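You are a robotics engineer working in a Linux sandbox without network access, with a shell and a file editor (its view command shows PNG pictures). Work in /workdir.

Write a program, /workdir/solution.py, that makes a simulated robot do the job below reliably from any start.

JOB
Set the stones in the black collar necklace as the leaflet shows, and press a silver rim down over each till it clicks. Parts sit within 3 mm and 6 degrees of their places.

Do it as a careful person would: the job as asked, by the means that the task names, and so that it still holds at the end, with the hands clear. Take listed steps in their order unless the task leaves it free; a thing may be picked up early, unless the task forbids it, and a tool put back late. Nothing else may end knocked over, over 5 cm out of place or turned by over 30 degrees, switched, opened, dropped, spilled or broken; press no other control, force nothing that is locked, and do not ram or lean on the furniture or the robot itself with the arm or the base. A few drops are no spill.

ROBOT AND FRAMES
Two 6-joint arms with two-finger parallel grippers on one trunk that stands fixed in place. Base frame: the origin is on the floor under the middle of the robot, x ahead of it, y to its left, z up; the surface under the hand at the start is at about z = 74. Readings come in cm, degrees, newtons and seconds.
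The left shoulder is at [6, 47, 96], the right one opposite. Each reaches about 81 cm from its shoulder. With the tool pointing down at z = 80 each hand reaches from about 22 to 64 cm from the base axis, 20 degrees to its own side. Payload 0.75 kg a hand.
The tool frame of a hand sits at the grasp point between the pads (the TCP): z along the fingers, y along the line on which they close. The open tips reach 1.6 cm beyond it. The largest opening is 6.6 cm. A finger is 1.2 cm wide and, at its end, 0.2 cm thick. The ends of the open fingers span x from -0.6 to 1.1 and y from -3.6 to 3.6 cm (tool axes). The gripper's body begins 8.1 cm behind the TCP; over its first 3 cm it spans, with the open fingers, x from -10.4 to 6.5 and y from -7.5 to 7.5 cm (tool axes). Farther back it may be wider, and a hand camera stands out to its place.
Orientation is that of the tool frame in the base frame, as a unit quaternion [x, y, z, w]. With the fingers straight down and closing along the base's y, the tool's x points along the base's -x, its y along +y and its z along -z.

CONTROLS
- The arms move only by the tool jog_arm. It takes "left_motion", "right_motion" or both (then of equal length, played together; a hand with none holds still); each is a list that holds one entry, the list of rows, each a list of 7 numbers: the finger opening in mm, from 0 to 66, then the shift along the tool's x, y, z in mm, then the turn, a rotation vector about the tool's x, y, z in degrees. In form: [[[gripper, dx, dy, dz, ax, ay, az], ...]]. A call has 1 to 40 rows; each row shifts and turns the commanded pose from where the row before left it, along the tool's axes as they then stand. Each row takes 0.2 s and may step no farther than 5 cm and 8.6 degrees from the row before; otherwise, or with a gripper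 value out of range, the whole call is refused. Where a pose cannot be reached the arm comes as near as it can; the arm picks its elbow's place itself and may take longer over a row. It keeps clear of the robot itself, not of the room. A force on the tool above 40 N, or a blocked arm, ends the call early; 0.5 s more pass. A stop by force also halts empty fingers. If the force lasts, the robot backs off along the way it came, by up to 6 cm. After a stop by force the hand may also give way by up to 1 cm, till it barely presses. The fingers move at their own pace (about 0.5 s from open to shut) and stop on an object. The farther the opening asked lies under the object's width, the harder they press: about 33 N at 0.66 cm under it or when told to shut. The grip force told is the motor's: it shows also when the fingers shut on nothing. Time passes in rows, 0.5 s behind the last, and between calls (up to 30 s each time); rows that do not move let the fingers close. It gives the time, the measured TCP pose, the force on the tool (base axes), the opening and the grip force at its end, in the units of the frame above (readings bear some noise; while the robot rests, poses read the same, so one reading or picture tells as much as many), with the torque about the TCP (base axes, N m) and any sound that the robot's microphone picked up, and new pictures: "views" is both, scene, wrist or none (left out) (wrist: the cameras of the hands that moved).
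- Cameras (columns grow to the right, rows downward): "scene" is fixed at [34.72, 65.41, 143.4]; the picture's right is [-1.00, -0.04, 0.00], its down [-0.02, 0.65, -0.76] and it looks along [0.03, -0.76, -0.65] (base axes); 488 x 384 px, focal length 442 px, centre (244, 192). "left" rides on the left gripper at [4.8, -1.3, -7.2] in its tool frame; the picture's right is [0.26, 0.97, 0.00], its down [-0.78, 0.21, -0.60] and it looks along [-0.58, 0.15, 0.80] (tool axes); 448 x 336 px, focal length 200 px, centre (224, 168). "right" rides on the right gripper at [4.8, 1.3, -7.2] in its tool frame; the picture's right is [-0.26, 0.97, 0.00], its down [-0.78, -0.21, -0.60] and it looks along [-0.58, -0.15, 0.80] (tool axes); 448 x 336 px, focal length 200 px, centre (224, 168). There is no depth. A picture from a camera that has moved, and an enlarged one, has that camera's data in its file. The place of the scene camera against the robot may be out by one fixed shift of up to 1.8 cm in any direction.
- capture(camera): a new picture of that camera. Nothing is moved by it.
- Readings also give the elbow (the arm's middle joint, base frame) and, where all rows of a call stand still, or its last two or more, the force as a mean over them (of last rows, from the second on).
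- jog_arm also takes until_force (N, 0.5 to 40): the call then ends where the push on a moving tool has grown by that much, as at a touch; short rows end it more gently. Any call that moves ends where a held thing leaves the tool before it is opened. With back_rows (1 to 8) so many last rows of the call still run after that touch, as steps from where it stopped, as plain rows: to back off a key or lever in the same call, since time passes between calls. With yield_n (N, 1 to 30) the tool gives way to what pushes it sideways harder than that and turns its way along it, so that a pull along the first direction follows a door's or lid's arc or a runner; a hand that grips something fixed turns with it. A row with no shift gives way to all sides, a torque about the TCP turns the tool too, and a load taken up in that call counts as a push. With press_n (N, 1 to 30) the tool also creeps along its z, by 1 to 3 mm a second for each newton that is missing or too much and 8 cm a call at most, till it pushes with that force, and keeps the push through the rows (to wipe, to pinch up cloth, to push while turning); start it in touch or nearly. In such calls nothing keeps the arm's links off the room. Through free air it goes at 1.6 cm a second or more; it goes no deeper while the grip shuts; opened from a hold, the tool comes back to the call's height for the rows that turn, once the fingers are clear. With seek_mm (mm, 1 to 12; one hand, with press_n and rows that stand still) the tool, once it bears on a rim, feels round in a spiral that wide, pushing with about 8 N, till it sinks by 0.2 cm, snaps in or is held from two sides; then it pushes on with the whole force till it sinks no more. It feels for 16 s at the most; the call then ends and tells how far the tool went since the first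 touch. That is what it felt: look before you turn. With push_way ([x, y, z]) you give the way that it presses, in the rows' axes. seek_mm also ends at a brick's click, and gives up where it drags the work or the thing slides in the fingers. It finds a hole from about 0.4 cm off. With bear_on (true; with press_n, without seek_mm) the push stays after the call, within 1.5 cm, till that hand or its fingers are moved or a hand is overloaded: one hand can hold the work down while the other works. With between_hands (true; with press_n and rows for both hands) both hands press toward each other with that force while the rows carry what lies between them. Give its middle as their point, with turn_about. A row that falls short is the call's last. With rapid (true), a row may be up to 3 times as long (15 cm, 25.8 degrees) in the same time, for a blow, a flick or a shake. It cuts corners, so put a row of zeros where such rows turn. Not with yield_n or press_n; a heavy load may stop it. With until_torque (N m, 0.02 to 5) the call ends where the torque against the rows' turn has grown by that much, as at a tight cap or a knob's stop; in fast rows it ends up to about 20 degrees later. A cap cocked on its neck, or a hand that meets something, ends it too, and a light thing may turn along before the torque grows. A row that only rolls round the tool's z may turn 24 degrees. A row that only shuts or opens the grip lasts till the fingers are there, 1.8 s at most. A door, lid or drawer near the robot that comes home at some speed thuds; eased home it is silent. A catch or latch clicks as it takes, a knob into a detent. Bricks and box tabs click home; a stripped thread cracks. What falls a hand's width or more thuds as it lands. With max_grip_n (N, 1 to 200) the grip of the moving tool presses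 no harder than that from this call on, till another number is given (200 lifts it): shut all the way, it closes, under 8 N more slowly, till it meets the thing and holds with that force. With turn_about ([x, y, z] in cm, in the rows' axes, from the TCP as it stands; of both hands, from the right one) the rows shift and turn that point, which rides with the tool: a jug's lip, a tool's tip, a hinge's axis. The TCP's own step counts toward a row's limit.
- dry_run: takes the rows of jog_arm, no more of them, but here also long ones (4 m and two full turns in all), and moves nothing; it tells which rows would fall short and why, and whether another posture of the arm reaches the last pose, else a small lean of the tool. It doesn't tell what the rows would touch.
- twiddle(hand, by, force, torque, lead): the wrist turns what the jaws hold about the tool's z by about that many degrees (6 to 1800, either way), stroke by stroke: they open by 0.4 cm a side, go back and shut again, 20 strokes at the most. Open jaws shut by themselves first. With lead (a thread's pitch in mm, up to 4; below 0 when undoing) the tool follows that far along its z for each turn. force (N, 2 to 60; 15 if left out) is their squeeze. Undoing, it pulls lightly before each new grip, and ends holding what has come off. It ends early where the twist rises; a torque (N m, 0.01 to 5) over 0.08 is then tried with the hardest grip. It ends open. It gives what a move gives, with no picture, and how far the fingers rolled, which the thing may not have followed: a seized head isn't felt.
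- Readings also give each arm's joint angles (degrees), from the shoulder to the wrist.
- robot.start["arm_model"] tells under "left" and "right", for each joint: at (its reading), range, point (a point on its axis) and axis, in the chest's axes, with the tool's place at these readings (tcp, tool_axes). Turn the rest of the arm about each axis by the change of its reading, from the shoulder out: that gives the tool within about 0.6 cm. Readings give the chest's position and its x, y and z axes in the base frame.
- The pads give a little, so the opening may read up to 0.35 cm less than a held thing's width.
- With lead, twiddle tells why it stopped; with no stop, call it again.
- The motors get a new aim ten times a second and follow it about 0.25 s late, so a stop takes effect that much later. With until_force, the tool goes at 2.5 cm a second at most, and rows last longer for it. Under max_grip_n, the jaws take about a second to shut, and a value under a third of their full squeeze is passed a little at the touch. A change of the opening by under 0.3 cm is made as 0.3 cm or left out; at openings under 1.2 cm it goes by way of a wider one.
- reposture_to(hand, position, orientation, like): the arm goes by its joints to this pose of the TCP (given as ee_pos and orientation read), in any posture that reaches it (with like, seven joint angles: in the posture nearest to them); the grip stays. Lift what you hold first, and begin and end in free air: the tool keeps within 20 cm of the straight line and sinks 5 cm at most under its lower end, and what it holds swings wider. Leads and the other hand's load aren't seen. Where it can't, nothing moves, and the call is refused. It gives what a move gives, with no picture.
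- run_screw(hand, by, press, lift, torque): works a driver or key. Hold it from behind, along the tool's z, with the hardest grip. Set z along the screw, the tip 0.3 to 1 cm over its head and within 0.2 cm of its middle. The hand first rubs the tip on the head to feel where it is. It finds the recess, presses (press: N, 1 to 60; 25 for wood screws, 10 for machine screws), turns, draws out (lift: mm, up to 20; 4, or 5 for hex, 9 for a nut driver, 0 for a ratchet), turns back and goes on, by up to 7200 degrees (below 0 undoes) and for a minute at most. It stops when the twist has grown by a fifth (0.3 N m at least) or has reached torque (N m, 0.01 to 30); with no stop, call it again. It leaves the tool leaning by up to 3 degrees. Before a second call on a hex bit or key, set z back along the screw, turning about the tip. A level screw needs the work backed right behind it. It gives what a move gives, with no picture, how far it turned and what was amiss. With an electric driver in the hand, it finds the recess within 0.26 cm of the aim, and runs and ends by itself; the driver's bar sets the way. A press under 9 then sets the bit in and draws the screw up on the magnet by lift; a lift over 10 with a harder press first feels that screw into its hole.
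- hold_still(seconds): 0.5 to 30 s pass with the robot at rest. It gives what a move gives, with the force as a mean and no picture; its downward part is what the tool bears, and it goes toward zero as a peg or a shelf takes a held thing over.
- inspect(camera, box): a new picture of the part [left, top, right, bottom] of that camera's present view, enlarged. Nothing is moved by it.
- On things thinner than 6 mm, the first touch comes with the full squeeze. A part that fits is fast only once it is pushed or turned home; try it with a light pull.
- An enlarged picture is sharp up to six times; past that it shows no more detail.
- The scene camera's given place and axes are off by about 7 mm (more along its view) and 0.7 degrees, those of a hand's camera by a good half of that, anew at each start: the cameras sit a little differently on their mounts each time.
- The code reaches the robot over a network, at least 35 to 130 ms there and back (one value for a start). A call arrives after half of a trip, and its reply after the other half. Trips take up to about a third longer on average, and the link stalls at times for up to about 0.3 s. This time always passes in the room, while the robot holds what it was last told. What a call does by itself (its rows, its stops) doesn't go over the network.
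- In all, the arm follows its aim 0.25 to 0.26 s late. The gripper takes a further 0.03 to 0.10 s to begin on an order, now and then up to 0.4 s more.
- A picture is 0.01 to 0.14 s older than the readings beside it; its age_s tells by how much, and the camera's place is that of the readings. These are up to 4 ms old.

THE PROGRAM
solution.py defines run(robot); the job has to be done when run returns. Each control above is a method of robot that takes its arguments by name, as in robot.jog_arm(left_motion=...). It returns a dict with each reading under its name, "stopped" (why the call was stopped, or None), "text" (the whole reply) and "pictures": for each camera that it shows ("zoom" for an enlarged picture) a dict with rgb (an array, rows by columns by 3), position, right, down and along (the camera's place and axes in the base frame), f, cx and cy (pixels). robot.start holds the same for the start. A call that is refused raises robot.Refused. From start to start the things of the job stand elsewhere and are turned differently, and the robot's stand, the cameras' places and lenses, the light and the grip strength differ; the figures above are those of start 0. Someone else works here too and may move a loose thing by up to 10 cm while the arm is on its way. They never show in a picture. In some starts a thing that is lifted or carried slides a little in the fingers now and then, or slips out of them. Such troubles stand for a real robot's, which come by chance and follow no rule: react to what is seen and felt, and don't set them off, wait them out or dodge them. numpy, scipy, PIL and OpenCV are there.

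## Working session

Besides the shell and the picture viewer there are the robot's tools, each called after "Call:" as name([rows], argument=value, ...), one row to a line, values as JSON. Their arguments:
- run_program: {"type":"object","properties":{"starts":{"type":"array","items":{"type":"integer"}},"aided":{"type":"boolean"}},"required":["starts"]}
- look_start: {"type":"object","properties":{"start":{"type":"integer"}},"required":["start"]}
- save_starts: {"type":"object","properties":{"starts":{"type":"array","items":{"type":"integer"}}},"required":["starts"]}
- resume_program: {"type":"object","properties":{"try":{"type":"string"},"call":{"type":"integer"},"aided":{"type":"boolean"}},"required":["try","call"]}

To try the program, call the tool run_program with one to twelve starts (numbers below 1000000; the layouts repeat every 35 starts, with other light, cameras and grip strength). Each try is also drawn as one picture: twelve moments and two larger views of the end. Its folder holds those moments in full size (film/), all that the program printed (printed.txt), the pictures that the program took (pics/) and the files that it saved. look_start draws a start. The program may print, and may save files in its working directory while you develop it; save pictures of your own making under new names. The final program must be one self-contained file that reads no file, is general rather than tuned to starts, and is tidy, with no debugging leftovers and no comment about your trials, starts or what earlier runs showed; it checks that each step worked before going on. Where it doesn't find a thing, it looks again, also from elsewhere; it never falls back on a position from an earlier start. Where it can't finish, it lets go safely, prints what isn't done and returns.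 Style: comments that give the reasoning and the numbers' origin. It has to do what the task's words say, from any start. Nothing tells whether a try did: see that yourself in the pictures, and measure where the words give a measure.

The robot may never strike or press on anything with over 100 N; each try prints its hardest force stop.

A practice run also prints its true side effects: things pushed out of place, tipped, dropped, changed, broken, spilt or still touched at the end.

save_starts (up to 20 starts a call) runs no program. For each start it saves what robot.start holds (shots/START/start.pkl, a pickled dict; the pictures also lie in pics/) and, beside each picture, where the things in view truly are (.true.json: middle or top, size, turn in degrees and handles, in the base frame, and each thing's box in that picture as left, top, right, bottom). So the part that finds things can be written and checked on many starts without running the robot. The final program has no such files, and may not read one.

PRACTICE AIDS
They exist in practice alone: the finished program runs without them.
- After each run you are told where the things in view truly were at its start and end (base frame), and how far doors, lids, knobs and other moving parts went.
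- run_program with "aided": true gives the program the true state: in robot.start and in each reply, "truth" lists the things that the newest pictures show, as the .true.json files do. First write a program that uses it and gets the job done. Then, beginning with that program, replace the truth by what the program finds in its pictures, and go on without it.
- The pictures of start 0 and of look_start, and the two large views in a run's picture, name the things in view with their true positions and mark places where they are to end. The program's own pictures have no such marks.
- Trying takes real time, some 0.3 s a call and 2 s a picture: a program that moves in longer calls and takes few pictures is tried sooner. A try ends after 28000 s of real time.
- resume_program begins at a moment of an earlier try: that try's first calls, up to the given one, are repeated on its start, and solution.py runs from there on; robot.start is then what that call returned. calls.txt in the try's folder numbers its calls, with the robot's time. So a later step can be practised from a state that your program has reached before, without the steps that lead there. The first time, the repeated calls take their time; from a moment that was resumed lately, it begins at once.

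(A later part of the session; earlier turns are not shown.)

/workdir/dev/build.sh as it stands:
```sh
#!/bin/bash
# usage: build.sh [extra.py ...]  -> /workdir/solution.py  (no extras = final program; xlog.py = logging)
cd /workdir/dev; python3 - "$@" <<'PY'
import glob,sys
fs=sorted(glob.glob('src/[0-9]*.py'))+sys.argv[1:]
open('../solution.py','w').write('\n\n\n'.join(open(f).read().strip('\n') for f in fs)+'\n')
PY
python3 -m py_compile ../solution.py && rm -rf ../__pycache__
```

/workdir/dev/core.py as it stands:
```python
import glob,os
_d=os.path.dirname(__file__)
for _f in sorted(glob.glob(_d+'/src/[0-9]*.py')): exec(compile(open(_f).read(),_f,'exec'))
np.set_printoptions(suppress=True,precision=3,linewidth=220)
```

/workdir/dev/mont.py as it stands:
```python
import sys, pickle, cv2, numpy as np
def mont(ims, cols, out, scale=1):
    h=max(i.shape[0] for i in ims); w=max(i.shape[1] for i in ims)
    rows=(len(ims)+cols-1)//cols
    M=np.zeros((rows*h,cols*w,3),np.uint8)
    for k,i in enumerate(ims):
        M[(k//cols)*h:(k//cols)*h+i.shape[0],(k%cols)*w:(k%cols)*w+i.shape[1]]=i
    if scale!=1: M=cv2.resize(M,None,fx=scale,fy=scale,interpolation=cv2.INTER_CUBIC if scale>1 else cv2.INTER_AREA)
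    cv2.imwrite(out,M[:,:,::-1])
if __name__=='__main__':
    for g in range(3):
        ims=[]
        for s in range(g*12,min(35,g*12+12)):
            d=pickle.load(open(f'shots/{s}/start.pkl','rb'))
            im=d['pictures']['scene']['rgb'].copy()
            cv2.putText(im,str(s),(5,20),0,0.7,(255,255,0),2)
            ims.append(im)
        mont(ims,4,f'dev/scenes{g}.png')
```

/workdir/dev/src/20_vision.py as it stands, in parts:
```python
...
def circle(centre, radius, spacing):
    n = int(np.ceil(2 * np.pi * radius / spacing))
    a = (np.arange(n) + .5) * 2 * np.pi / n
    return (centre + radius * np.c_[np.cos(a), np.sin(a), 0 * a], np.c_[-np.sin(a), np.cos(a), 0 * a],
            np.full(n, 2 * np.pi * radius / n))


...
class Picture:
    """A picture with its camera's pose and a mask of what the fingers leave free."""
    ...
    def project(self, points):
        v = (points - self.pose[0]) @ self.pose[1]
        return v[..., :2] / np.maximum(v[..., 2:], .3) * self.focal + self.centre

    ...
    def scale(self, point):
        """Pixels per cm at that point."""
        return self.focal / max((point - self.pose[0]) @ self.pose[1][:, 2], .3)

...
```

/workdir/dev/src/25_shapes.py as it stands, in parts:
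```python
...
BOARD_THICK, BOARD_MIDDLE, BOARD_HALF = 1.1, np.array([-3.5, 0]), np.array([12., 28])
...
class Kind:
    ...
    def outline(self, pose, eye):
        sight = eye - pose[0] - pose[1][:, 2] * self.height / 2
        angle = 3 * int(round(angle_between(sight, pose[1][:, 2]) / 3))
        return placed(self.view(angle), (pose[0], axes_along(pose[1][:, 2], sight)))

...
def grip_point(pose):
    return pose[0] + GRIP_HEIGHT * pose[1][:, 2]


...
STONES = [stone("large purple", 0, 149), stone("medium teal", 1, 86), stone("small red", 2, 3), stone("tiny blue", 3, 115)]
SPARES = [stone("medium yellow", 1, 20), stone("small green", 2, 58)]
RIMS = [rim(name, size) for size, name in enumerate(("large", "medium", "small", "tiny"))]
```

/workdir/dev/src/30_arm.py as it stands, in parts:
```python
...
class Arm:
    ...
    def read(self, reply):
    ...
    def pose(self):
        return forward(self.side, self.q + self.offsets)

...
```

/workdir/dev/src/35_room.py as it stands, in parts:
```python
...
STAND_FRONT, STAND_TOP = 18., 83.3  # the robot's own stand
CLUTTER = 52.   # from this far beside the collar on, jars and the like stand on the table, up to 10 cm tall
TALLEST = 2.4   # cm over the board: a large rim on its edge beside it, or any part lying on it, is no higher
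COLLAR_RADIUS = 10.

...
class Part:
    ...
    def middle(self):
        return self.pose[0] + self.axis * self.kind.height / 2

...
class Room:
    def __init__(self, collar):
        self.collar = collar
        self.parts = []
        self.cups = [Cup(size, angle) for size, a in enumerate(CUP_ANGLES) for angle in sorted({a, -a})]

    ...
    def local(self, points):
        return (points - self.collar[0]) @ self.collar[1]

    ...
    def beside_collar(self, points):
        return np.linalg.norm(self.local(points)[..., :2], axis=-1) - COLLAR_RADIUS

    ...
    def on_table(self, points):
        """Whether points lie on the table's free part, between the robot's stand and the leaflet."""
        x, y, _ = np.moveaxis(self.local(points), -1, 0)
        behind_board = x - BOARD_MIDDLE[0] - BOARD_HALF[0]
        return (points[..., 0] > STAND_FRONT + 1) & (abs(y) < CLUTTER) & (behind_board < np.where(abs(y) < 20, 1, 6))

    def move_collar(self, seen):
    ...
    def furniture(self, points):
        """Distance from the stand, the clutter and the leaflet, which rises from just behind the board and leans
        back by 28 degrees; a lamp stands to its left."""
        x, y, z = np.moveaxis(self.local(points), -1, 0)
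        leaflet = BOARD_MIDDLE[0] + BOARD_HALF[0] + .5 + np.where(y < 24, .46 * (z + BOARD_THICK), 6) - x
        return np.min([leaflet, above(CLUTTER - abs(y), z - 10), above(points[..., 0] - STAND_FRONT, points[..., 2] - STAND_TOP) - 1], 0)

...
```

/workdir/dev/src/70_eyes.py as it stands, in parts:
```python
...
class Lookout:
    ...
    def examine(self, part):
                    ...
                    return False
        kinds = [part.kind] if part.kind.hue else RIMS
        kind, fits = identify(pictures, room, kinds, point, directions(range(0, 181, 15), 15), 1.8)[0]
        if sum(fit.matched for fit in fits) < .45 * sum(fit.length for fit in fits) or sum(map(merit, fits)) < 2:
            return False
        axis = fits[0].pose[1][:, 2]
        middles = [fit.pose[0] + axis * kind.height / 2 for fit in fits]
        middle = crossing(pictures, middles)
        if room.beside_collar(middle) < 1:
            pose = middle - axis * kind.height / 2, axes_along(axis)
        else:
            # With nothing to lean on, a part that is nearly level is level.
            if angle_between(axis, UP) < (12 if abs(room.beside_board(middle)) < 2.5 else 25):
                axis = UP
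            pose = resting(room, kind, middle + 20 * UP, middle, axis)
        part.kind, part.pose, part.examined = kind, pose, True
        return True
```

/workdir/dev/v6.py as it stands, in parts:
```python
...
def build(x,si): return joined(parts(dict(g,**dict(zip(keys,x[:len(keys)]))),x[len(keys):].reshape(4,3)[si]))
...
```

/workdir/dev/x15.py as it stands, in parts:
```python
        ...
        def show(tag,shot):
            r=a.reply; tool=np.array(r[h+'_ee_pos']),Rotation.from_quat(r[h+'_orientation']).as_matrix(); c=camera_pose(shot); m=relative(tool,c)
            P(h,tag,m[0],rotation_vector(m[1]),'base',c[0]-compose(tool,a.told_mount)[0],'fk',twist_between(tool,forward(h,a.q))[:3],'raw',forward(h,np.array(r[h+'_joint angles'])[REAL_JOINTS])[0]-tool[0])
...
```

View /workdir/dev/m.png

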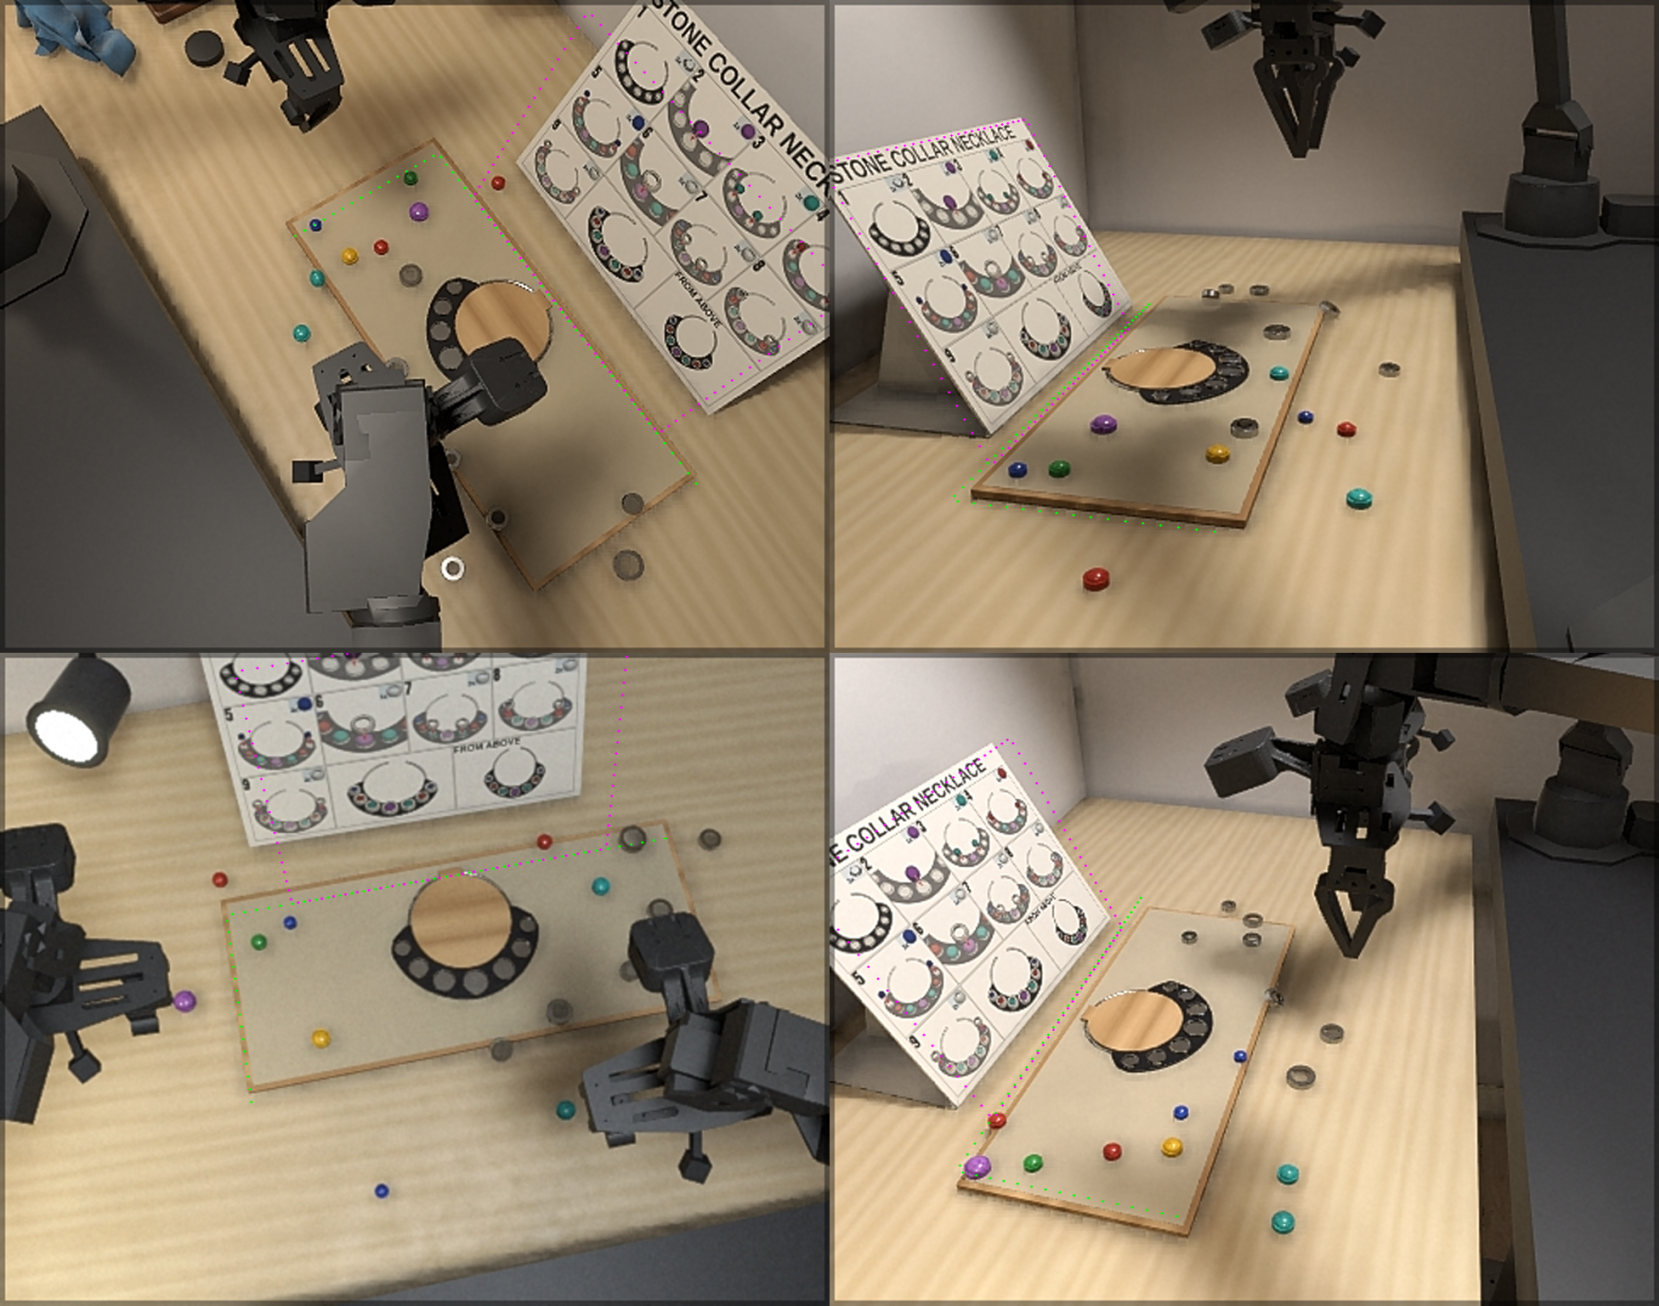

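```bash
cd /workdir/dev; python3 - <<'E'
s=open('src/35_room.py').read()
s=s.replace('''        self.parts = []
''','''        self.leaflet = BOARD_BACK + 1  # its foot, in the collar's frame: 2 to 6 cm behind the board
        self.parts = []
''')
s=s.replace('''        behind_board = x - BOARD_MIDDLE[0] - BOARD_HALF[0]
        return (points[..., 0] > STAND_FRONT + 1) & (abs(y) < CLUTTER) & (behind_board < np.where(abs(y) < 20, 1, 6))
''','''        return (points[..., 0] > STAND_FRONT + 1) & (abs(y) < CLUTTER) & (x < BOARD_BACK + np.where(abs(y) < 24, 5.5, 10))
''')
s=s.replace('''        """Distance from the stand, the clutter and the leaflet, which rises from just behind the board and leans
        back by 28 degrees; a lamp stands to its left."""''','''        """Distance from the stand, the clutter and the leaflet, which leans back by 28 degrees; a lamp hangs to its left."""''')
s=s.replace("leaflet = BOARD_MIDDLE[0] + BOARD_HALF[0] + .5 + np.where(y < 24, .46 * (z + BOARD_THICK), 6) - x","leaflet = self.leaflet + np.where(y < 25, .46 * (z + BOARD_THICK), 4) - x")
s=s.replace("COLLAR_RADIUS = 10.","COLLAR_RADIUS, BOARD_BACK = 10., BOARD_MIDDLE[0] + BOARD_HALF[0]")
open('src/35_room.py','w').write(s)
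s=open('src/70_eyes.py').read()
s=s.replace('''        if room.beside_collar(middle) < 1:
''','''        if middle[2] > room.board_top + TALLEST:
            return False  # it is printed on the leaflet
        room.leaflet = max(room.leaflet, room.local(middle)[0] + kind.radius + .8)
        if room.beside_collar(middle) < 1:
''')
open('src/70_eyes.py','w').write(s)
E
./build.sh xlog.py
```

```text
(no output)
```

Call:
run_program(starts=[13,0,12,33], aided=true)

```text
start 13: the program ran to its end; ended at 6475 s after 3528 calls; force stops 1, the hardest at 46 N; side effects: none; picture: runs/024_start13/film.png
truly, at the start (base frame, cm): large purple stone middle [52.4, 36.0, 74.7], turned 110.0 degrees; medium teal stone middle [26.0, 28.9, 74.6], turned 49.0 degrees; medium teal stone middle [47.7, -8.5, 75.7], turned -78.0 degrees; small red stone middle [63.5, 25.4, 75.7], turned -80.0 degrees; small red stone middle [48.7, 41.7, 74.6], turned -118.0 degrees; tiny blue stone middle [42.6, -13.1, 75.6], turned -53.0 degrees; tiny blue stone middle [36.3, 19.3, 74.5], turned 152.0 degrees; large silver rim middle [36.7, 0.2, 74.4], turned -18.0 degrees; medium silver rim middle [61.2, -22.9, 75.5], turned 118.0 degrees; medium silver rim middle [59.0, -8.5, 75.5], turned -90.0 degrees; small silver rim middle [35.5, -12.9, 74.4], turned -51.0 degrees; small silver rim middle [43.8, -19.0, 75.5], turned 26.0 degrees; tiny silver rim middle [55.8, -27.3, 74.4], turned -143.0 degrees; tiny silver rim middle [59.4, -13.9, 75.5], turned 77.0 degrees; medium yellow stone middle [46.0, 23.8, 75.7], turned -90.0 degrees; black collar necklace middle [55.2, 5.0, 75.5], turned -90.0 degrees
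truly, at the end (base frame, cm): large purple stone middle [62.3, -66.1, 74.8], turned -133.0 degrees; medium teal stone middle [26.0, 28.9, 74.6], turned 49.0 degrees; medium teal stone middle [48.5, -11.4, 75.7], turned -62.0 degrees; small red stone middle [63.6, 25.2, 75.7], turned -80.0 degrees; small red stone middle [48.7, 41.7, 74.6], turned -118.0 degrees; tiny blue stone middle [42.5, 4.7, 76.0], turned -63.0 degrees; large silver rim middle [33.5, -3.8, 74.4], turned -93.0 degrees; medium silver rim middle [61.2, -23.1, 75.5], turned 118.0 degrees; medium silver rim middle [59.1, -8.7, 75.5], turned -90.0 degrees; small silver rim middle [35.5, -12.9, 74.4], turned -51.0 degrees; small silver rim middle [43.8, -19.2, 75.5], turned 26.0 degrees; tiny silver rim middle [42.5, 4.8, 75.9], turned -10.0 degrees; tiny silver rim middle [59.4, -14.1, 75.5], turned 77.0 degrees; medium yellow stone middle [46.1, 23.6, 75.7], turned -90.0 degrees; small green stone middle [59.1, 28.9, 75.7], turned -90.0 degrees
Not done: 1 x large purple stone.
Not done: 2 x medium teal stone.
Not done: 2 x small red stone.
Not done: 1 x tiny blue stone.
Not done: 1 x large rim.
Not done: 2 x medium rim.
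Not done: 2 x small rim.
Not done: 1 x tiny rim.

start 0: the program ran to its end; ended at 5572 s after 3585 calls; force stops 4, the hardest at 45 N; side effects: none; picture: runs/024_start0/film.png
truly, at the start (base frame, cm): large purple stone middle [42.0, 20.6, 74.7], turned 83.0 degrees; medium teal stone middle [32.9, 2.9, 74.6], turned -73.0 degrees; medium teal stone middle [64.9, -24.2, 75.7], turned 17.0 degrees; small red stone middle [47.4, 26.3, 74.6], turned -172.0 degrees; small red stone middle [40.7, -22.1, 75.0], turned 139.0 degrees; tiny blue stone middle [52.6, 25.5, 74.5], turned 6.0 degrees; tiny blue stone middle [29.8, 8.6, 74.5], turned 100.0 degrees; large silver rim middle [40.3, -34.5, 75.1], turned -95.0 degrees; medium silver rim middle [41.1, -28.0, 75.3], turned -100.0 degrees; medium silver rim middle [59.1, -35.3, 75.5], turned -142.0 degrees; small silver rim middle [59.9, -42.8, 74.4], turned -79.0 degrees; small silver rim middle [40.9, -2.7, 75.2], turned 159.0 degrees; tiny silver rim middle [46.4, -34.1, 75.5], turned -32.0 degrees; tiny silver rim middle [32.4, -37.8, 74.4], turned -161.0 degrees; medium yellow stone middle [46.0, 8.8, 75.7], turned -90.0 degrees; small green stone middle [59.0, 14.1, 75.7], turned -90.0 degrees
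truly, at the end (base frame, cm): large purple stone middle [42.1, 0.6, 75.8], turned -142.0 degrees; medium teal stone middle [32.9, 2.9, 74.6], turned -73.0 degrees; medium teal stone middle [53.7, -29.3, 75.7], turned -177.0 degrees; small red stone middle [17.7, 2.2, 74.6], turned -108.0 degrees; small red stone middle [26.4, 0.9, 75.0], turned 100.0 degrees; tiny blue stone middle [53.1, 30.3, 74.5], turned 143.0 degrees; tiny blue stone middle [47.2, -23.1, 75.6], turned 6.0 degrees; large silver rim middle [31.2, -4.0, 75.0], turned -80.0 degrees; medium silver rim middle [40.8, -28.0, 75.2], turned -102.0 degrees; medium silver rim middle [59.0, -35.4, 75.5], turned -142.0 degrees; small silver rim middle [26.4, 0.9, 75.0], turned 103.0 degrees; small silver rim middle [35.3, 12.1, 74.4], turned 61.0 degrees; tiny silver rim middle [47.6, -35.5, 75.5], turned 170.0 degrees; tiny silver rim middle [32.4, -37.8, 74.4], turned -161.0 degrees; black collar necklace middle [25.5, -6.0, 74.4], turned 109.0 degrees; medium yellow stone middle [45.9, 8.7, 75.7], turned -90.0 degrees
Not done: 2 x medium teal stone.
Not done: 1 x small red stone.
Not done: 1 x tiny blue stone.
Not done: 1 x large rim.
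Not done: 2 x medium rim.
Not done: 2 x small rim.
Not done: 2 x tiny rim.

start 12: the program ran to its end; ended at 2623 s after 1447 calls; force stops 0; side effects: none; picture: runs/024_start12/film.png
truly, at the start (base frame, cm): large purple stone middle [55.2, 15.7, 75.8], turned 96.0 degrees; medium teal stone middle [42.0, -7.9, 75.7], turned 142.0 degrees; medium teal stone middle [60.0, 12.3, 75.7], turned 25.0 degrees; small red stone middle [63.5, 16.3, 75.7], turned 10.0 degrees; small red stone middle [28.4, 13.6, 74.6], turned 108.0 degrees; tiny blue stone middle [39.3, 8.3, 74.5], turned -61.0 degrees; tiny blue stone middle [42.6, 32.6, 74.5], turned -79.0 degrees; large silver rim middle [44.2, -20.3, 75.5], turned 27.0 degrees; medium silver rim middle [47.7, -28.5, 75.3], turned -8.0 degrees; medium silver rim middle [63.3, -23.3, 75.5], turned -70.0 degrees; small silver rim middle [36.0, -15.2, 74.4], turned 0.0 degrees; small silver rim middle [40.9, 3.5, 75.2], turned -128.0 degrees; tiny silver rim middle [45.8, -14.6, 75.5], turned -157.0 degrees; tiny silver rim middle [39.0, -3.6, 74.4], turned -133.0 degrees; black collar necklace middle [55.2, 0.0, 75.5], turned -90.0 degrees; medium yellow stone middle [46.0, 18.8, 75.7], turned -90.0 degrees
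truly, at the end (base frame, cm): large purple stone middle [55.1, -8.2, 76.5], turned -157.0 degrees; medium teal stone middle [58.7, -8.9, 76.3], turned 150.0 degrees; medium teal stone middle [52.2, -6.0, 76.6], turned 70.0 degrees; small red stone middle [50.7, -3.0, 76.8], turned 35.0 degrees; small red stone middle [62.0, -8.0, 76.2], turned 7.0 degrees; tiny blue stone middle [50.5, 0.1, 76.9], turned 120.0 degrees; tiny blue stone middle [44.4, -19.9, 76.0], turned -1.0 degrees; large silver rim middle [44.2, -20.2, 75.5], turned 27.0 degrees; medium silver rim middle [47.7, -28.6, 75.3], turned -9.0 degrees; medium silver rim middle [63.2, -23.4, 75.5], turned -70.0 degrees; small silver rim middle [36.0, -15.2, 74.4], turned 0.0 degrees; small silver rim middle [40.8, 3.5, 75.2], turned -128.0 degrees; tiny silver rim middle [45.7, -14.7, 75.5], turned -157.0 degrees; tiny silver rim middle [39.0, -3.6, 74.4], turned -133.0 degrees; medium yellow stone middle [45.9, 18.8, 75.7], turned -90.0 degrees; small green stone middle [58.9, 24.0, 75.7], turned -90.0 degrees
Not done: 2 x tiny blue stone.
Not done: 1 x large rim.
Not done: 2 x medium rim.
Not done: 2 x small rim.
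Not done: 2 x tiny rim.

start 33: the program ran to its end; ended at 2235 s after 1477 calls; force stops 8, the hardest at 40 N; side effects: none; picture: runs/024_start33/film.png
truly, at the start (base frame, cm): large purple stone middle [45.0, 17.8, 75.8], turned -180.0 degrees; medium teal stone middle [54.2, 17.5, 75.7], turned -100.0 degrees; medium teal stone middle [34.0, 10.5, 74.6], turned -87.0 degrees; small red stone middle [50.3, 38.3, 74.6], turned -82.0 degrees; small red stone middle [36.9, 2.0, 75.7], turned -113.0 degrees; tiny blue stone middle [58.6, 18.5, 75.6], turned 33.0 degrees; tiny blue stone middle [46.8, 35.3, 74.5], turned -82.0 degrees; large silver rim middle [56.1, -20.9, 75.5], turned -159.0 degrees; medium silver rim middle [30.5, -4.7, 74.4], turned 139.0 degrees; medium silver rim middle [39.3, -20.8, 75.5], turned 178.0 degrees; small silver rim middle [42.9, -12.8, 75.5], turned 169.0 degrees; small silver rim middle [31.9, 16.6, 74.4], turned 61.0 degrees; tiny silver rim middle [53.9, -30.2, 74.4], turned 167.0 degrees; tiny silver rim middle [28.2, -11.5, 74.4], turned 87.0 degrees; medium yellow stone middle [41.0, 23.8, 75.7], turned -90.0 degrees; small green stone middle [54.0, 29.1, 75.7], turned -90.0 degrees
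truly, at the end (base frame, cm): large purple stone middle [43.5, 4.8, 76.2], turned 2.0 degrees; medium teal stone middle [44.6, 8.3, 76.1], turned 178.0 degrees; small red stone middle [47.0, 10.7, 76.1], turned 153.0 degrees; small red stone middle [45.8, -1.6, 76.1], turned 161.0 degrees; tiny blue stone middle [48.4, -3.3, 76.0], turned -29.0 degrees; tiny blue stone middle [49.9, 11.9, 76.0], turned -17.0 degrees; large silver rim middle [43.5, 4.9, 75.9], turned 158.0 degrees; medium silver rim middle [44.6, 8.3, 75.9], turned 92.0 degrees; medium silver rim middle [44.0, 1.2, 75.9], turned 1.0 degrees; small silver rim middle [45.9, -1.6, 75.9], turned 97.0 degrees; small silver rim middle [47.0, 10.7, 75.9], turned -158.0 degrees; tiny silver rim middle [48.5, -3.2, 75.9], turned -143.0 degrees; tiny silver rim middle [49.3, -3.2, 76.6], turned -149.0 degrees; medium yellow stone middle [41.2, 23.4, 75.7], turned -93.0 degrees; small green stone middle [54.4, 28.1, 75.7], turned -93.0 degrees
Not done: 2 x tiny rim.
```

```bash
cd /workdir/runs; head -60 024_start13/out.txt | cut -c1-230
```

```text
  68 ready [57.43  4.76 74.8 ] [ 0.   0.2 -0.4  0.3 -0.8  3.3] [ 0.6  0.6 -0.4 -3.2  0.2 -2.4]
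 114 survey [57.43  4.76 74.8 ] 46 metea 26,29 T166 m5; tiblu 37,19 T165 m4; meyel 46,24 T6 m5; lapur 53,36 T2 m6; smred 49,42 T7 m4; smred 64,25 T30 m4; smgre 59,29 T173 m4; larim 37,0 T7 m15; tiblu 43,-13 T176 m3; smrim 36,-13 T
 126  identify #12 large  T0 m12.8 | large  T179 m7.8 | large  T150 m-0.8 | large  T24 m-1.1 0.71/18.9 0.77/19.0
 126 examined True large purple stone [52.9 35.8 74.3] T0 <large [52.4, 36.0, 74.7] T0>
 126 PLAN large purple stone [52.9 35.8 74.3] T0 cup 0 left cost 2.7 slant 27 lean 27 pad [-0.   0.   1.4] open 3.8
 131   refit take #13 0.73/20.3 [-0.03  0.01  0.25] 1.2
 132   refit take #14 0.69/20.5 [-0.01  0.01 -0.04] 1.1
 138   took w -0.15 off pad [-0.04  0.   -0.15] tipgap 0.14
 141   refit lift #15 0.67/15.3 [0.01 0.02 0.  ] 1.5
 141   lifted #16 0.67/15.1 0.68/15.2 0.02 2 tipgap 0.11
 150    over #17 0.63/15.2 0.66/14.8 0.04 0 collar 0.84/44.8 [-0.09 -0.05  3.53]
 151    over #18 0.59/15.1 0.76/14.4 0.21 5 collar 0.82/49.7 [-0.24  0.2   1.04]
 152    over #19 0.55/15.1 0.59/15.0 0.21 4 collar 0.82/47.0 [-0.  -0.1  1. ]
 154    over #20 0.62/15.0 0.61/15.1 0.20 4 collar 0.82/49.6 [-0.09  0.12  0.64]
 155    over #21 0.53/15.1 0.61/15.5 0.42 5 collar 0.82/47.2 [ 0.13 -0.11  0.83]
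 156    over #22 0.53/15.2 0.66/14.8 0.41 5 collar 0.82/47.6 [ 0.12 -0.13  0.99]
 157    over #23 0.60/15.0 0.73/14.7 0.18 0 collar 0.82/47.2 [ 0.03 -0.05  0.88]
 162    collar 0.84/45.4 [0.02 0.07 0.22]
 162   refit sits #24 0.48/20.3 [ 0.25 -0.01 -0.01] 4.3
 162   SITS False large purple stone <large [49.1, 5.0, 76.2] T0>
 162 !! Trying again: the large purple stone didn't go home.
 171  identify #25 large  T0 m10.0 | large  T173 m3.1 | large  T166 m1.2 | large  T153 m0.5 0.70/18.7 0.63/18.9
 171 examined True large purple stone [49.5  4.8 76.2] T0 <large [49.1, 5.0, 76.2] T0>
 171 PLAN large purple stone [49.5  4.8 76.2] T0 cup 0 left cost 3.2 slant 27 lean 27 pad [-0.   0.   1.4] open 3.8
 177   refit take #26 0.69/20.3 [ 0.03 -0.02  0.02] 1.6
 178   refit take #27 0.71/20.5 [-0.   -0.02 -0.07] 1.6
 184   took w 0.24 off pad [ 0.12  0.   -0.07] tipgap 0.14
 187   refit lift #28 0.62/18.8 [0.01 0.02 0.01] 2.3
 187   lifted #29 0.62/18.8 0.63/18.0 0.04 4 tipgap 0.08
 197   HOLD (np.True_, np.True_) #30 0.27/15.3 0.60/14.7 0.12 6
 198    over #31 0.62/14.3 0.63/13.9 0.03 3 collar 0.28/45.1 [-0.05  0.12  3.38]
 198 !! Trying again: the collar isn't where it was.
 201   LAY [32.   6.  75.3] tilt 0 lean 22 cost 15.1
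 223   laid <large [31.6, 6.0, 74.7] T0> 
 223 PLAN large purple stone [31.9  5.8 75.4] T0 cup 0 left cost 2.5 slant 27 lean 27 pad [-0.   0.   1.4] open 3.8
 225   refit take #32 0.77/20.2 [ 0.03  0.04 -0.8 ] 0.8
 227   refit take #33 0.73/20.5 [-0.01 -0.   -0.01] 1.0
 232   took w -0.15 off pad [ 0.07  0.   -0.06] tipgap 0.17
 235   refit lift #34 0.59/15.5 [0.01 0.   0.  ] 0.7
 235   lifted #35 0.60/16.1 0.67/14.9 0.07 5 tipgap 0.15
 242    over #36 0.53/15.7 0.71/14.5 0.17 4 collar 0.55/43.5 [0.36 0.05 3.31]
 243    over #37 0.54/16.0 0.48/15.2 0.32 2 collar 0.49/49.9 [0.32 0.04 1.29]
 245    over #38 0.58/15.6 0.78/14.3 0.24 4 collar 0.52/46.9 [ 0.14 -0.02  0.9 ]
 246    over #39 0.58/15.7 0.72/15.0 0.18 2 collar 0.53/46.6 [ 0.05 -0.12  0.78]
 247    over #40 0.58/15.8 0.71/15.4 0.17 2 collar 0.51/48.5 [0.04 0.04 0.78]
 252    collar 0.53/52.3 [ 0.07 -0.15  0.06]
 252   refit sits #41 0.58/17.2 [-0.31 -0.1   0.12] 1.6
 252   SITS False large purple stone 
 252 !! Trying again: the large purple stone didn't go home.
 263  identify #42 large  T12 m10.8 | large  T170 m4.5 | large  T137 m1.8 | large  T147 m-0.3 0.75/19.4 0.62/18.8
 263 examined True large purple stone [49.3  5.2 76.8] T12 <large [49.0, 5.3, 76.8] T12>
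 263 PLAN large purple stone [49.3  5.2 76.8] T12 cup 0 left cost 3.6 slant 21 lean 33 pad [0.02 0.   1.4 ] open 3.8
 268   refit take #43 0.73/19.2 [-0.02 -0.06 -0.08] 1.6
 270   refit take #44 0.71/19.4 [-0.03 -0.01 -0.02] 0.6
 275   took w -0.15 off pad [-0.31  0.    0.01] tipgap 0.37
 278   refit lift #45 0.67/14.5 [-0.02  0.31  0.04] 0.3
 278   lifted #46 0.67/14.4 0.66/14.5 0.01 1 tipgap 0.26
 288    over #47 0.67/14.3 0.78/14.7 0.09 3 collar 0.46/45.7 [-0.04 -0.14  3.13]
 289    over #48 0.63/14.3 0.64/14.8 0.19 5 collar 0.49/48.4 [0.32 0.04 1.23]
 291    over #49 0.62/13.9 0.69/15.5 0.31 5 collar 0.47/47.9 [-0.1   0.04  0.95]
```

```bash
cd /workdir/dev
cat > vis.py <<'E'
from core import *
import pickle
K={k.name:k for k in RIMS+STONES+SPARES}
def draw(pic,outlines,s=2,cols=((0,255,0),(255,0,255),(0,255,255))):
    im=cv2.resize((255*(pic.rgb/255.)**.75*(.6+.4*pic.free[...,None])).astype(np.uint8),None,fx=s,fy=s,interpolation=cv2.INTER_CUBIC)
    for o,c in zip(outlines,cols*10):
        for u in pic.project(o[0]):
            if abs(u).max()<3000: cv2.circle(im,(int((u[0]+.5)*s*16-8),int((u[1]+.5)*s*16-8)),int(7*s),c,-1,cv2.LINE_AA,4)
    return im
def campose(c): return np.array(c['position'],float),Rotation.from_matrix(np.array([c['right'],c['down'],c['along']]).T).as_matrix()
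def unpack(e):
    s=dict(e['shot'])
    if 'jpg' in s: s['rgb']=cv2.imdecode(s['jpg'],1)
    p=Picture(s,e['pose']); p.free=np.unpackbits(e['free']).reshape(p.free.shape); p.tool=e['tool']; p.q=e['q']; return p
def load(run):
    import glob
    return pickle.load(open(glob.glob(f'/workdir/runs/*{run}/log.pkl')[-1],'rb'))
def around(im,pic,pt,half,s,size=300):
    u=(pic.project(pt)+.5)*s; h=int(half*pic.scale(pt)*s)
    im=cv2.copyMakeBorder(im,2000,2000,2000,2000,cv2.BORDER_CONSTANT); x,y=(u+2000).astype(int)
    return cv2.resize(im[y-h:y+h,x-h:x+h],(size,size),interpolation=cv2.INTER_AREA)
E
cat > show.py <<'E'
import sys
from vis import *
from mont import mont
# show.py run half cols ids...   (half=0: whole picture; negative: no overlay)
ims=[]; half=float(sys.argv[2]); L=load(sys.argv[1])
for a in sys.argv[4:]:
    if '_' in a: L=load(a); continue
    e=L[int(a)]
    for i,pp in enumerate(e['pics']):
        p=unpack(pp); outs=[]; pt=e.get('pt')
        if 'fit' in e: outs=[K[e['kind']].outline(e['fit'],p.pose[0])]; pt=grip_point(e['fit'])
        if 'best' in e: outs=[K[e['best'][0]].outline(e['best'][1][i],p.pose[0])]; pt=grip_point(e['best'][1][i])
        s=3 if half else 1; im=draw(p,outs if half>=0 else [],s)
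        if half: im=around(im,p,pt,abs(half),s)
        cv2.putText(im,a+e['tag'],(3,14),0,.5,(255,255,0),1); ims.append(im)
mont(ims,int(sys.argv[3]),'m.png',1)
E
python3 show.py 024_start13 2.2 6 16 18 21 23 24 28; grep -h "SITS" ../runs/024_start{33,12,0}/out.txt | cut -c1-120 | head -40
```

```text
 171   SITS True large purple stone <large [44.1, 5.0, 76.2] T0>
 209   SITS True medium teal stone <medium [45.0, 8.6, 76.1] T0>
 329   SITS True medium teal stone <medium [45.0, 1.4, 76.1] T0>
 372   SITS True small red stone <small [47.1, 11.2, 76.1] T0>
 419   SITS True small red stone <small [47.1, -1.2, 76.1] T0>
 462   SITS False tiny blue stone <tiny [49.8, -2.5, 76.1] T0>
 539   SITS True tiny blue stone <tiny [49.9, 12.6, 76.1] T0>
 578   SITS False tiny blue stone <tiny [50.0, -2.6, 76.0] T0>
 619   SITS True tiny blue stone <tiny [50.1, -2.6, 76.0] T0>
 676   SITS True large rim <large [44.1, 4.7, 75.9] T0>
 723   SITS True medium rim <medium [45.1, 1.2, 75.9] T0>
 773   SITS False medium rim <medium [45.1, 8.8, 76.1] T0>
 831   SITS True medium rim <medium [45.0, 8.5, 76.1] T0>
 883   SITS False medium rim <medium [45.2, 8.7, 76.1] T0>
 918   SITS True medium rim <medium [45.1, 8.7, 76.1] T0>
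 977   SITS True medium rim <medium [45.2, 8.7, 76.1] T0>
1023   SITS True medium rim <medium [45.1, 8.7, 76.1] T0>
1072   SITS True medium rim <medium [45.3, 8.7, 76.1] T0>
1113   SITS True medium rim <medium [45.3, 8.7, 76.1] T0>
1168   SITS True medium rim <medium [45.4, 8.7, 76.1] T0>
1205   SITS True medium rim <medium [45.5, 8.7, 76.1] T0>
1265   SITS True medium rim <medium [45.4, 8.5, 76.1] T0>
1307   SITS True medium rim <medium [45.5, 8.4, 76.1] T0>
1356   SITS True medium rim <medium [45.5, 8.4, 76.1] T0>
1392   SITS True medium rim <medium [45.6, 8.5, 75.9] T0>
1450   SITS True small rim <small [47.9, 11.2, 75.9] T0>
1520   SITS True small rim <small [47.3, -1.2, 75.9] T0>
1576   SITS True tiny rim <tiny [49.9, -2.7, 76.1] T0>
1864   SITS False tiny rim <tiny [48.5, -3.2, 75.9] T0> <tiny [49.3, -3.2, 76.6] T37>
 181   SITS True large purple stone <large [49.1, 0.0, 76.2] T0>
 220   SITS True medium teal stone <medium [50.0, 3.6, 76.1] T0>
 263   SITS False medium teal stone <medium [50.0, -3.6, 76.1] T0>
 682   SITS False medium teal stone <medium [49.3, -3.3, 76.5] T14>
 734   SITS False medium teal stone <medium [49.3, -3.3, 76.2] T2>
 829   SITS True medium teal stone <medium [50.1, -3.8, 76.6] T0>
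 889   SITS False small red stone <small [55.3, 4.7, 76.6] T0>
1154   SITS True small red stone <small [55.4, 4.8, 76.6] T0>
1195   SITS False small red stone <small [51.1, -7.0, 76.6] T0>
1243   SITS True small red stone <small [51.1, -7.2, 76.6] T0>
1324   SITS False tiny blue stone <tiny [58.6, 4.8, 76.5] T0>
```

View /workdir/dev/m.png

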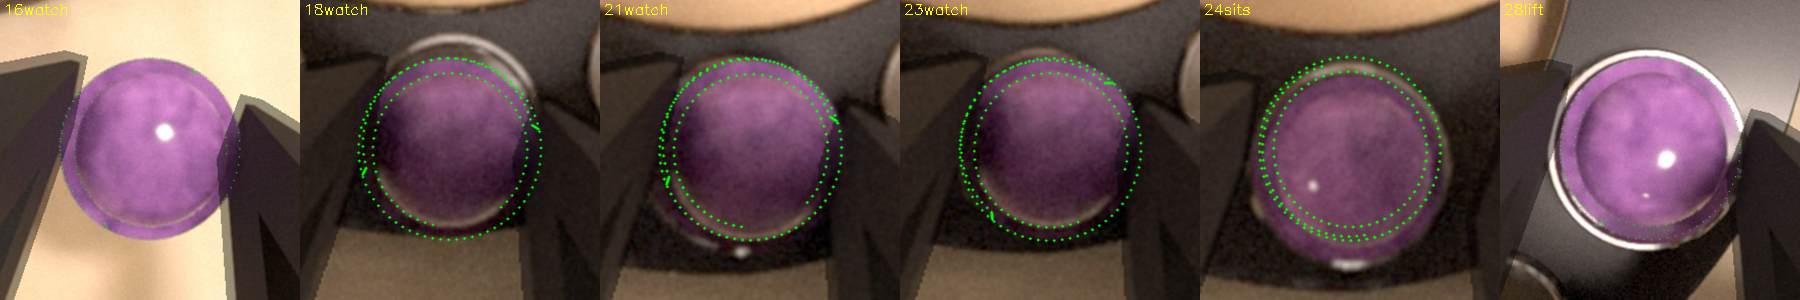

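```bash
cd /workdir/runs; awk '$1>625' 024_start33/out.txt | grep -E "press|PLAN|took|!!" | sed 's/rim \[[^]]*\]//; s/pad \[.*//; s/off pad//; s/xy//g' | cut -c1-260 | head -64
```

```text
 627 PLAN large  T0 cup 0 right cost 2.8 slant 27 lean 27 
 642   took w -0.13 off 
 672   press True 3:z-0.05,0.02,F4/6 8:z-0.40,0.27,F1/11 13:z-0.47,0.30,F7/17 17:z-0.59,0.36,F9/20 20:z-0.65,0.39,F29/22 SNAP end [-0.15 -0.42 -0.67] <large [44.1, 4.7, 76.0] T0>
 683 PLAN medium  T0 cup -27 right cost 2.5 slant 27 lean 27 
 695   took w -0.15 off 
 719   press True 3:z-0.07,0.03,F2/8 8:z-0.09,0.02,F1/13 13:z-0.17,0.08,F5/16 SNAP end [-0.03 -0.06 -0.14] <medium [45.1, 1.2, 76.0] T0>
 730 PLAN medium  T0 cup 27 left cost 2.9 slant 27 lean 27 
 747   took w -0.06 off 
 773   press False 3:z-0.07,0.03,F7/6 8:z-0.10,0.01,F7/15 13:z-0.33,0.38,F7/17 17:z-0.36,0.44,F12/19 20:z-0.37,0.45,F21/26 23:z-0.37,0.47,F11/29 end [-0.5   1.03  4.54] 
 773 !! Trying again: the medium rim didn't go home.
 782 PLAN medium  T1 cup 27 left cost 3.6 slant 0 lean -0 
 797   took w -0.12 off 
 826   press False 3:z-0.11,0.02,F4/8 8:z-0.17,0.01,F7/13 13:z-0.28,0.03,F18/16 17:z-0.31,0.07,F17/19 20:z-0.37,0.08,F9/21 23:z-0.55,0.10,F2/21 26:z-0.56,0.12,F28/29 end [-0.05  0.04 -0.56] <medium [44.9, 8.6, 76.1] T1>
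 831 !! Trying again: the medium rim didn't go home.
 841 PLAN medium  T1 cup 27 left cost 3.7 slant 30 lean 30 
 854   took w -0.12 off 
 879   press False 3:z-0.00,0.02,F10/8 8:z-0.19,0.13,F11/15 13:z-0.46,0.30,F13/19 17:z-0.46,0.31,F14/25 20:z-0.45,0.32,F10/28 23:z-0.45,0.34,F13/32 26:z-0.46,0.36,F11/36 end [-0.03  0.32 -0.44] <medium [45.2, 8.8, 76.1] T1>
 883 !! Trying again: the medium rim didn't go home.
 892 PLAN medium  T1 cup 27 left cost 3.7 slant 30 lean 29 
 905   took w -0.06 off 
 918   press False 3:z0.00,0.04,F10/8 8:z0.01,0.10,F18/13 13:z-0.09,0.10,F9/15 17:z-0.14,0.11,F13/22 20:z-0.14,0.12,F19/26 end [-0.69  0.71  4.52] 
 918 !! Trying again: the medium rim didn't go home.
 927 PLAN medium  T0 cup 27 left cost 3.7 slant 0 lean 0 
 940   took w -0.06 off 
 972   press False 3:z-0.03,0.01,F13/4 8:z-0.05,0.01,F13/11 13:z-0.06,0.04,F7/18 17:z-0.22,0.05,F12/18 20:z-0.31,0.06,F11/24 23:z-0.31,0.07,F15/28 26:z-0.31,0.08,F3/29 29:z-0.31,0.09,F15/34 end [-0.03  0.   -0.21] <medium [45.1, 8.7, 76.2] T1>
 977 !! Trying again: the medium rim didn't go home.
 988 PLAN medium  T1 cup 27 left cost 3.8 slant 27 lean 27 
1003   took w -0.12 off 
1018   press False 3:z-0.01,0.03,F10/8 8:z-0.00,0.06,F2/14 13:z-0.01,0.06,F5/18 17:z-0.13,0.15,F3/18 20:z-0.17,0.17,F5/20 23:z-0.21,0.20,F9/23 26:z-0.21,0.20,F11/28 29:z-0.20,0.22,F11/29 end [ 0.02  0.14 -0.2 ] <medium [45.1, 8.7, 76.1] T1>
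1023 !! Trying again: the medium rim didn't go home.
1032 PLAN medium  T1 cup 27 left cost 3.8 slant -0 lean 0 
1045   took w -0.06 off 
1072   press False 3:z-0.02,0.02,F7/11 8:z-0.05,0.03,F10/16 13:z-0.09,0.05,F2/18 17:z-0.34,0.10,F2/20 20:z-0.35,0.12,F2/24 23:z-0.35,0.13,F2/28 end [-0.8   0.88  4.18] 
1072 !! Trying again: the medium rim didn't go home.
1081 PLAN medium  T1 cup 27 left cost 3.8 slant 3 lean 3 
1096   took w -0.06 off 
1113   press False 3:z-0.01,0.01,F10/12 8:z0.00,0.02,F3/14 13:z-0.02,0.04,F5/18 17:z-0.18,0.09,F5/21 20:z-0.20,0.10,F7/25 23:z-0.20,0.12,F5/28 26:z-0.19,0.13,F2/29 end [-0.7   0.74  4.64] 
1113 !! Trying again: the medium rim didn't go home.
1122 PLAN medium  T1 cup 27 left cost 4.0 slant 0 lean -0 
1134   took w -0.12 off 
1163   press False 3:z-0.01,0.04,F17/7 8:z-0.02,0.05,F13/13 13:z-0.18,0.03,F11/18 17:z-0.47,0.03,F11/19 20:z-0.49,0.05,F10/27 23:z-0.50,0.06,F16/32 end [ 0.05 -0.01 -0.5 ] <medium [45.3, 8.8, 76.1] T0>
1168 !! Trying again: the medium rim didn't go home.
1179 PLAN medium  T1 cup 27 left cost 4.0 slant -0 lean -0 
1190   took w -0.06 off 
1205   press False 3:z-0.00,0.01,F15/7 8:z-0.01,0.00,F8/13 13:z-0.02,0.03,F3/18 17:z-0.24,0.09,F3/20 20:z-0.54,0.21,F2/19 23:z-0.63,0.22,F12/24 end [-0.98  1.1   3.9 ] 
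1205 !! Trying again: the medium rim didn't go home.
1213 PLAN medium  T1 cup 27 right cost 4.0 slant 36 lean 37 
1230   took w -0.09 off 
1265   press False 3:z-0.03,0.01,F17/9 8:z-0.15,0.13,F19/11 13:z-0.26,0.41,F6/16 17:z-0.28,0.43,F8/21 end [-1.51 -2.04  3.43] 
1265 !! Trying again: the medium rim didn't go home.
1275 PLAN medium  T1 cup 27 left cost 4.0 slant -0 lean 0 
1292   took w -0.12 off 
1307   press False 3:z-0.03,0.02,F8/12 8:z-0.03,0.03,F11/14 13:z-0.08,0.05,F7/18 17:z-0.42,0.12,F4/19 20:z-0.67,0.16,F8/25 23:z-0.68,0.17,F3/28 end [-1.    0.96  3.76] 
1307 !! Trying again: the medium rim didn't go home.
1315 PLAN medium  T1 cup 27 left cost 4.2 slant -6 lean -6 
1326   took w -0.06 off 
1351   press False 3:z0.00,0.02,F2/9 8:z-0.00,0.04,F9/13 13:z-0.02,0.10,F6/18 17:z-0.21,0.14,F5/18 20:z-0.32,0.20,F12/26 23:z-0.33,0.22,F25/30 end [-0.06  0.16 -0.33] <medium [45.5, 8.4, 76.1] T0>
1356 !! Trying again: the medium rim didn't go home.
1363 PLAN medium  T1 cup 27 left cost 5.2 slant -18 lean -19 
1378   took w -0.15 off 
1386   press True 3:z-0.01,0.02,F2/8 8:z-0.02,0.01,F4/13 13:z-0.07,0.04,F8/18 17:z-0.19,0.08,F7/20 SNAP end [-0.03  0.07 -0.24] <medium [45.6, 8.5, 75.9] T0>
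1414 PLAN small  T0 cup 51.45 left cost 2.8 slant 30 lean 30 
1426   took w -0.06 off 
1445   press True 3:z-0.28,0.10,F10/8 8:z-0.41,0.07,F4/14 SNAP end [-0.    0.03 -0.42] <small [47.9, 11.2, 76.0] T0>
```

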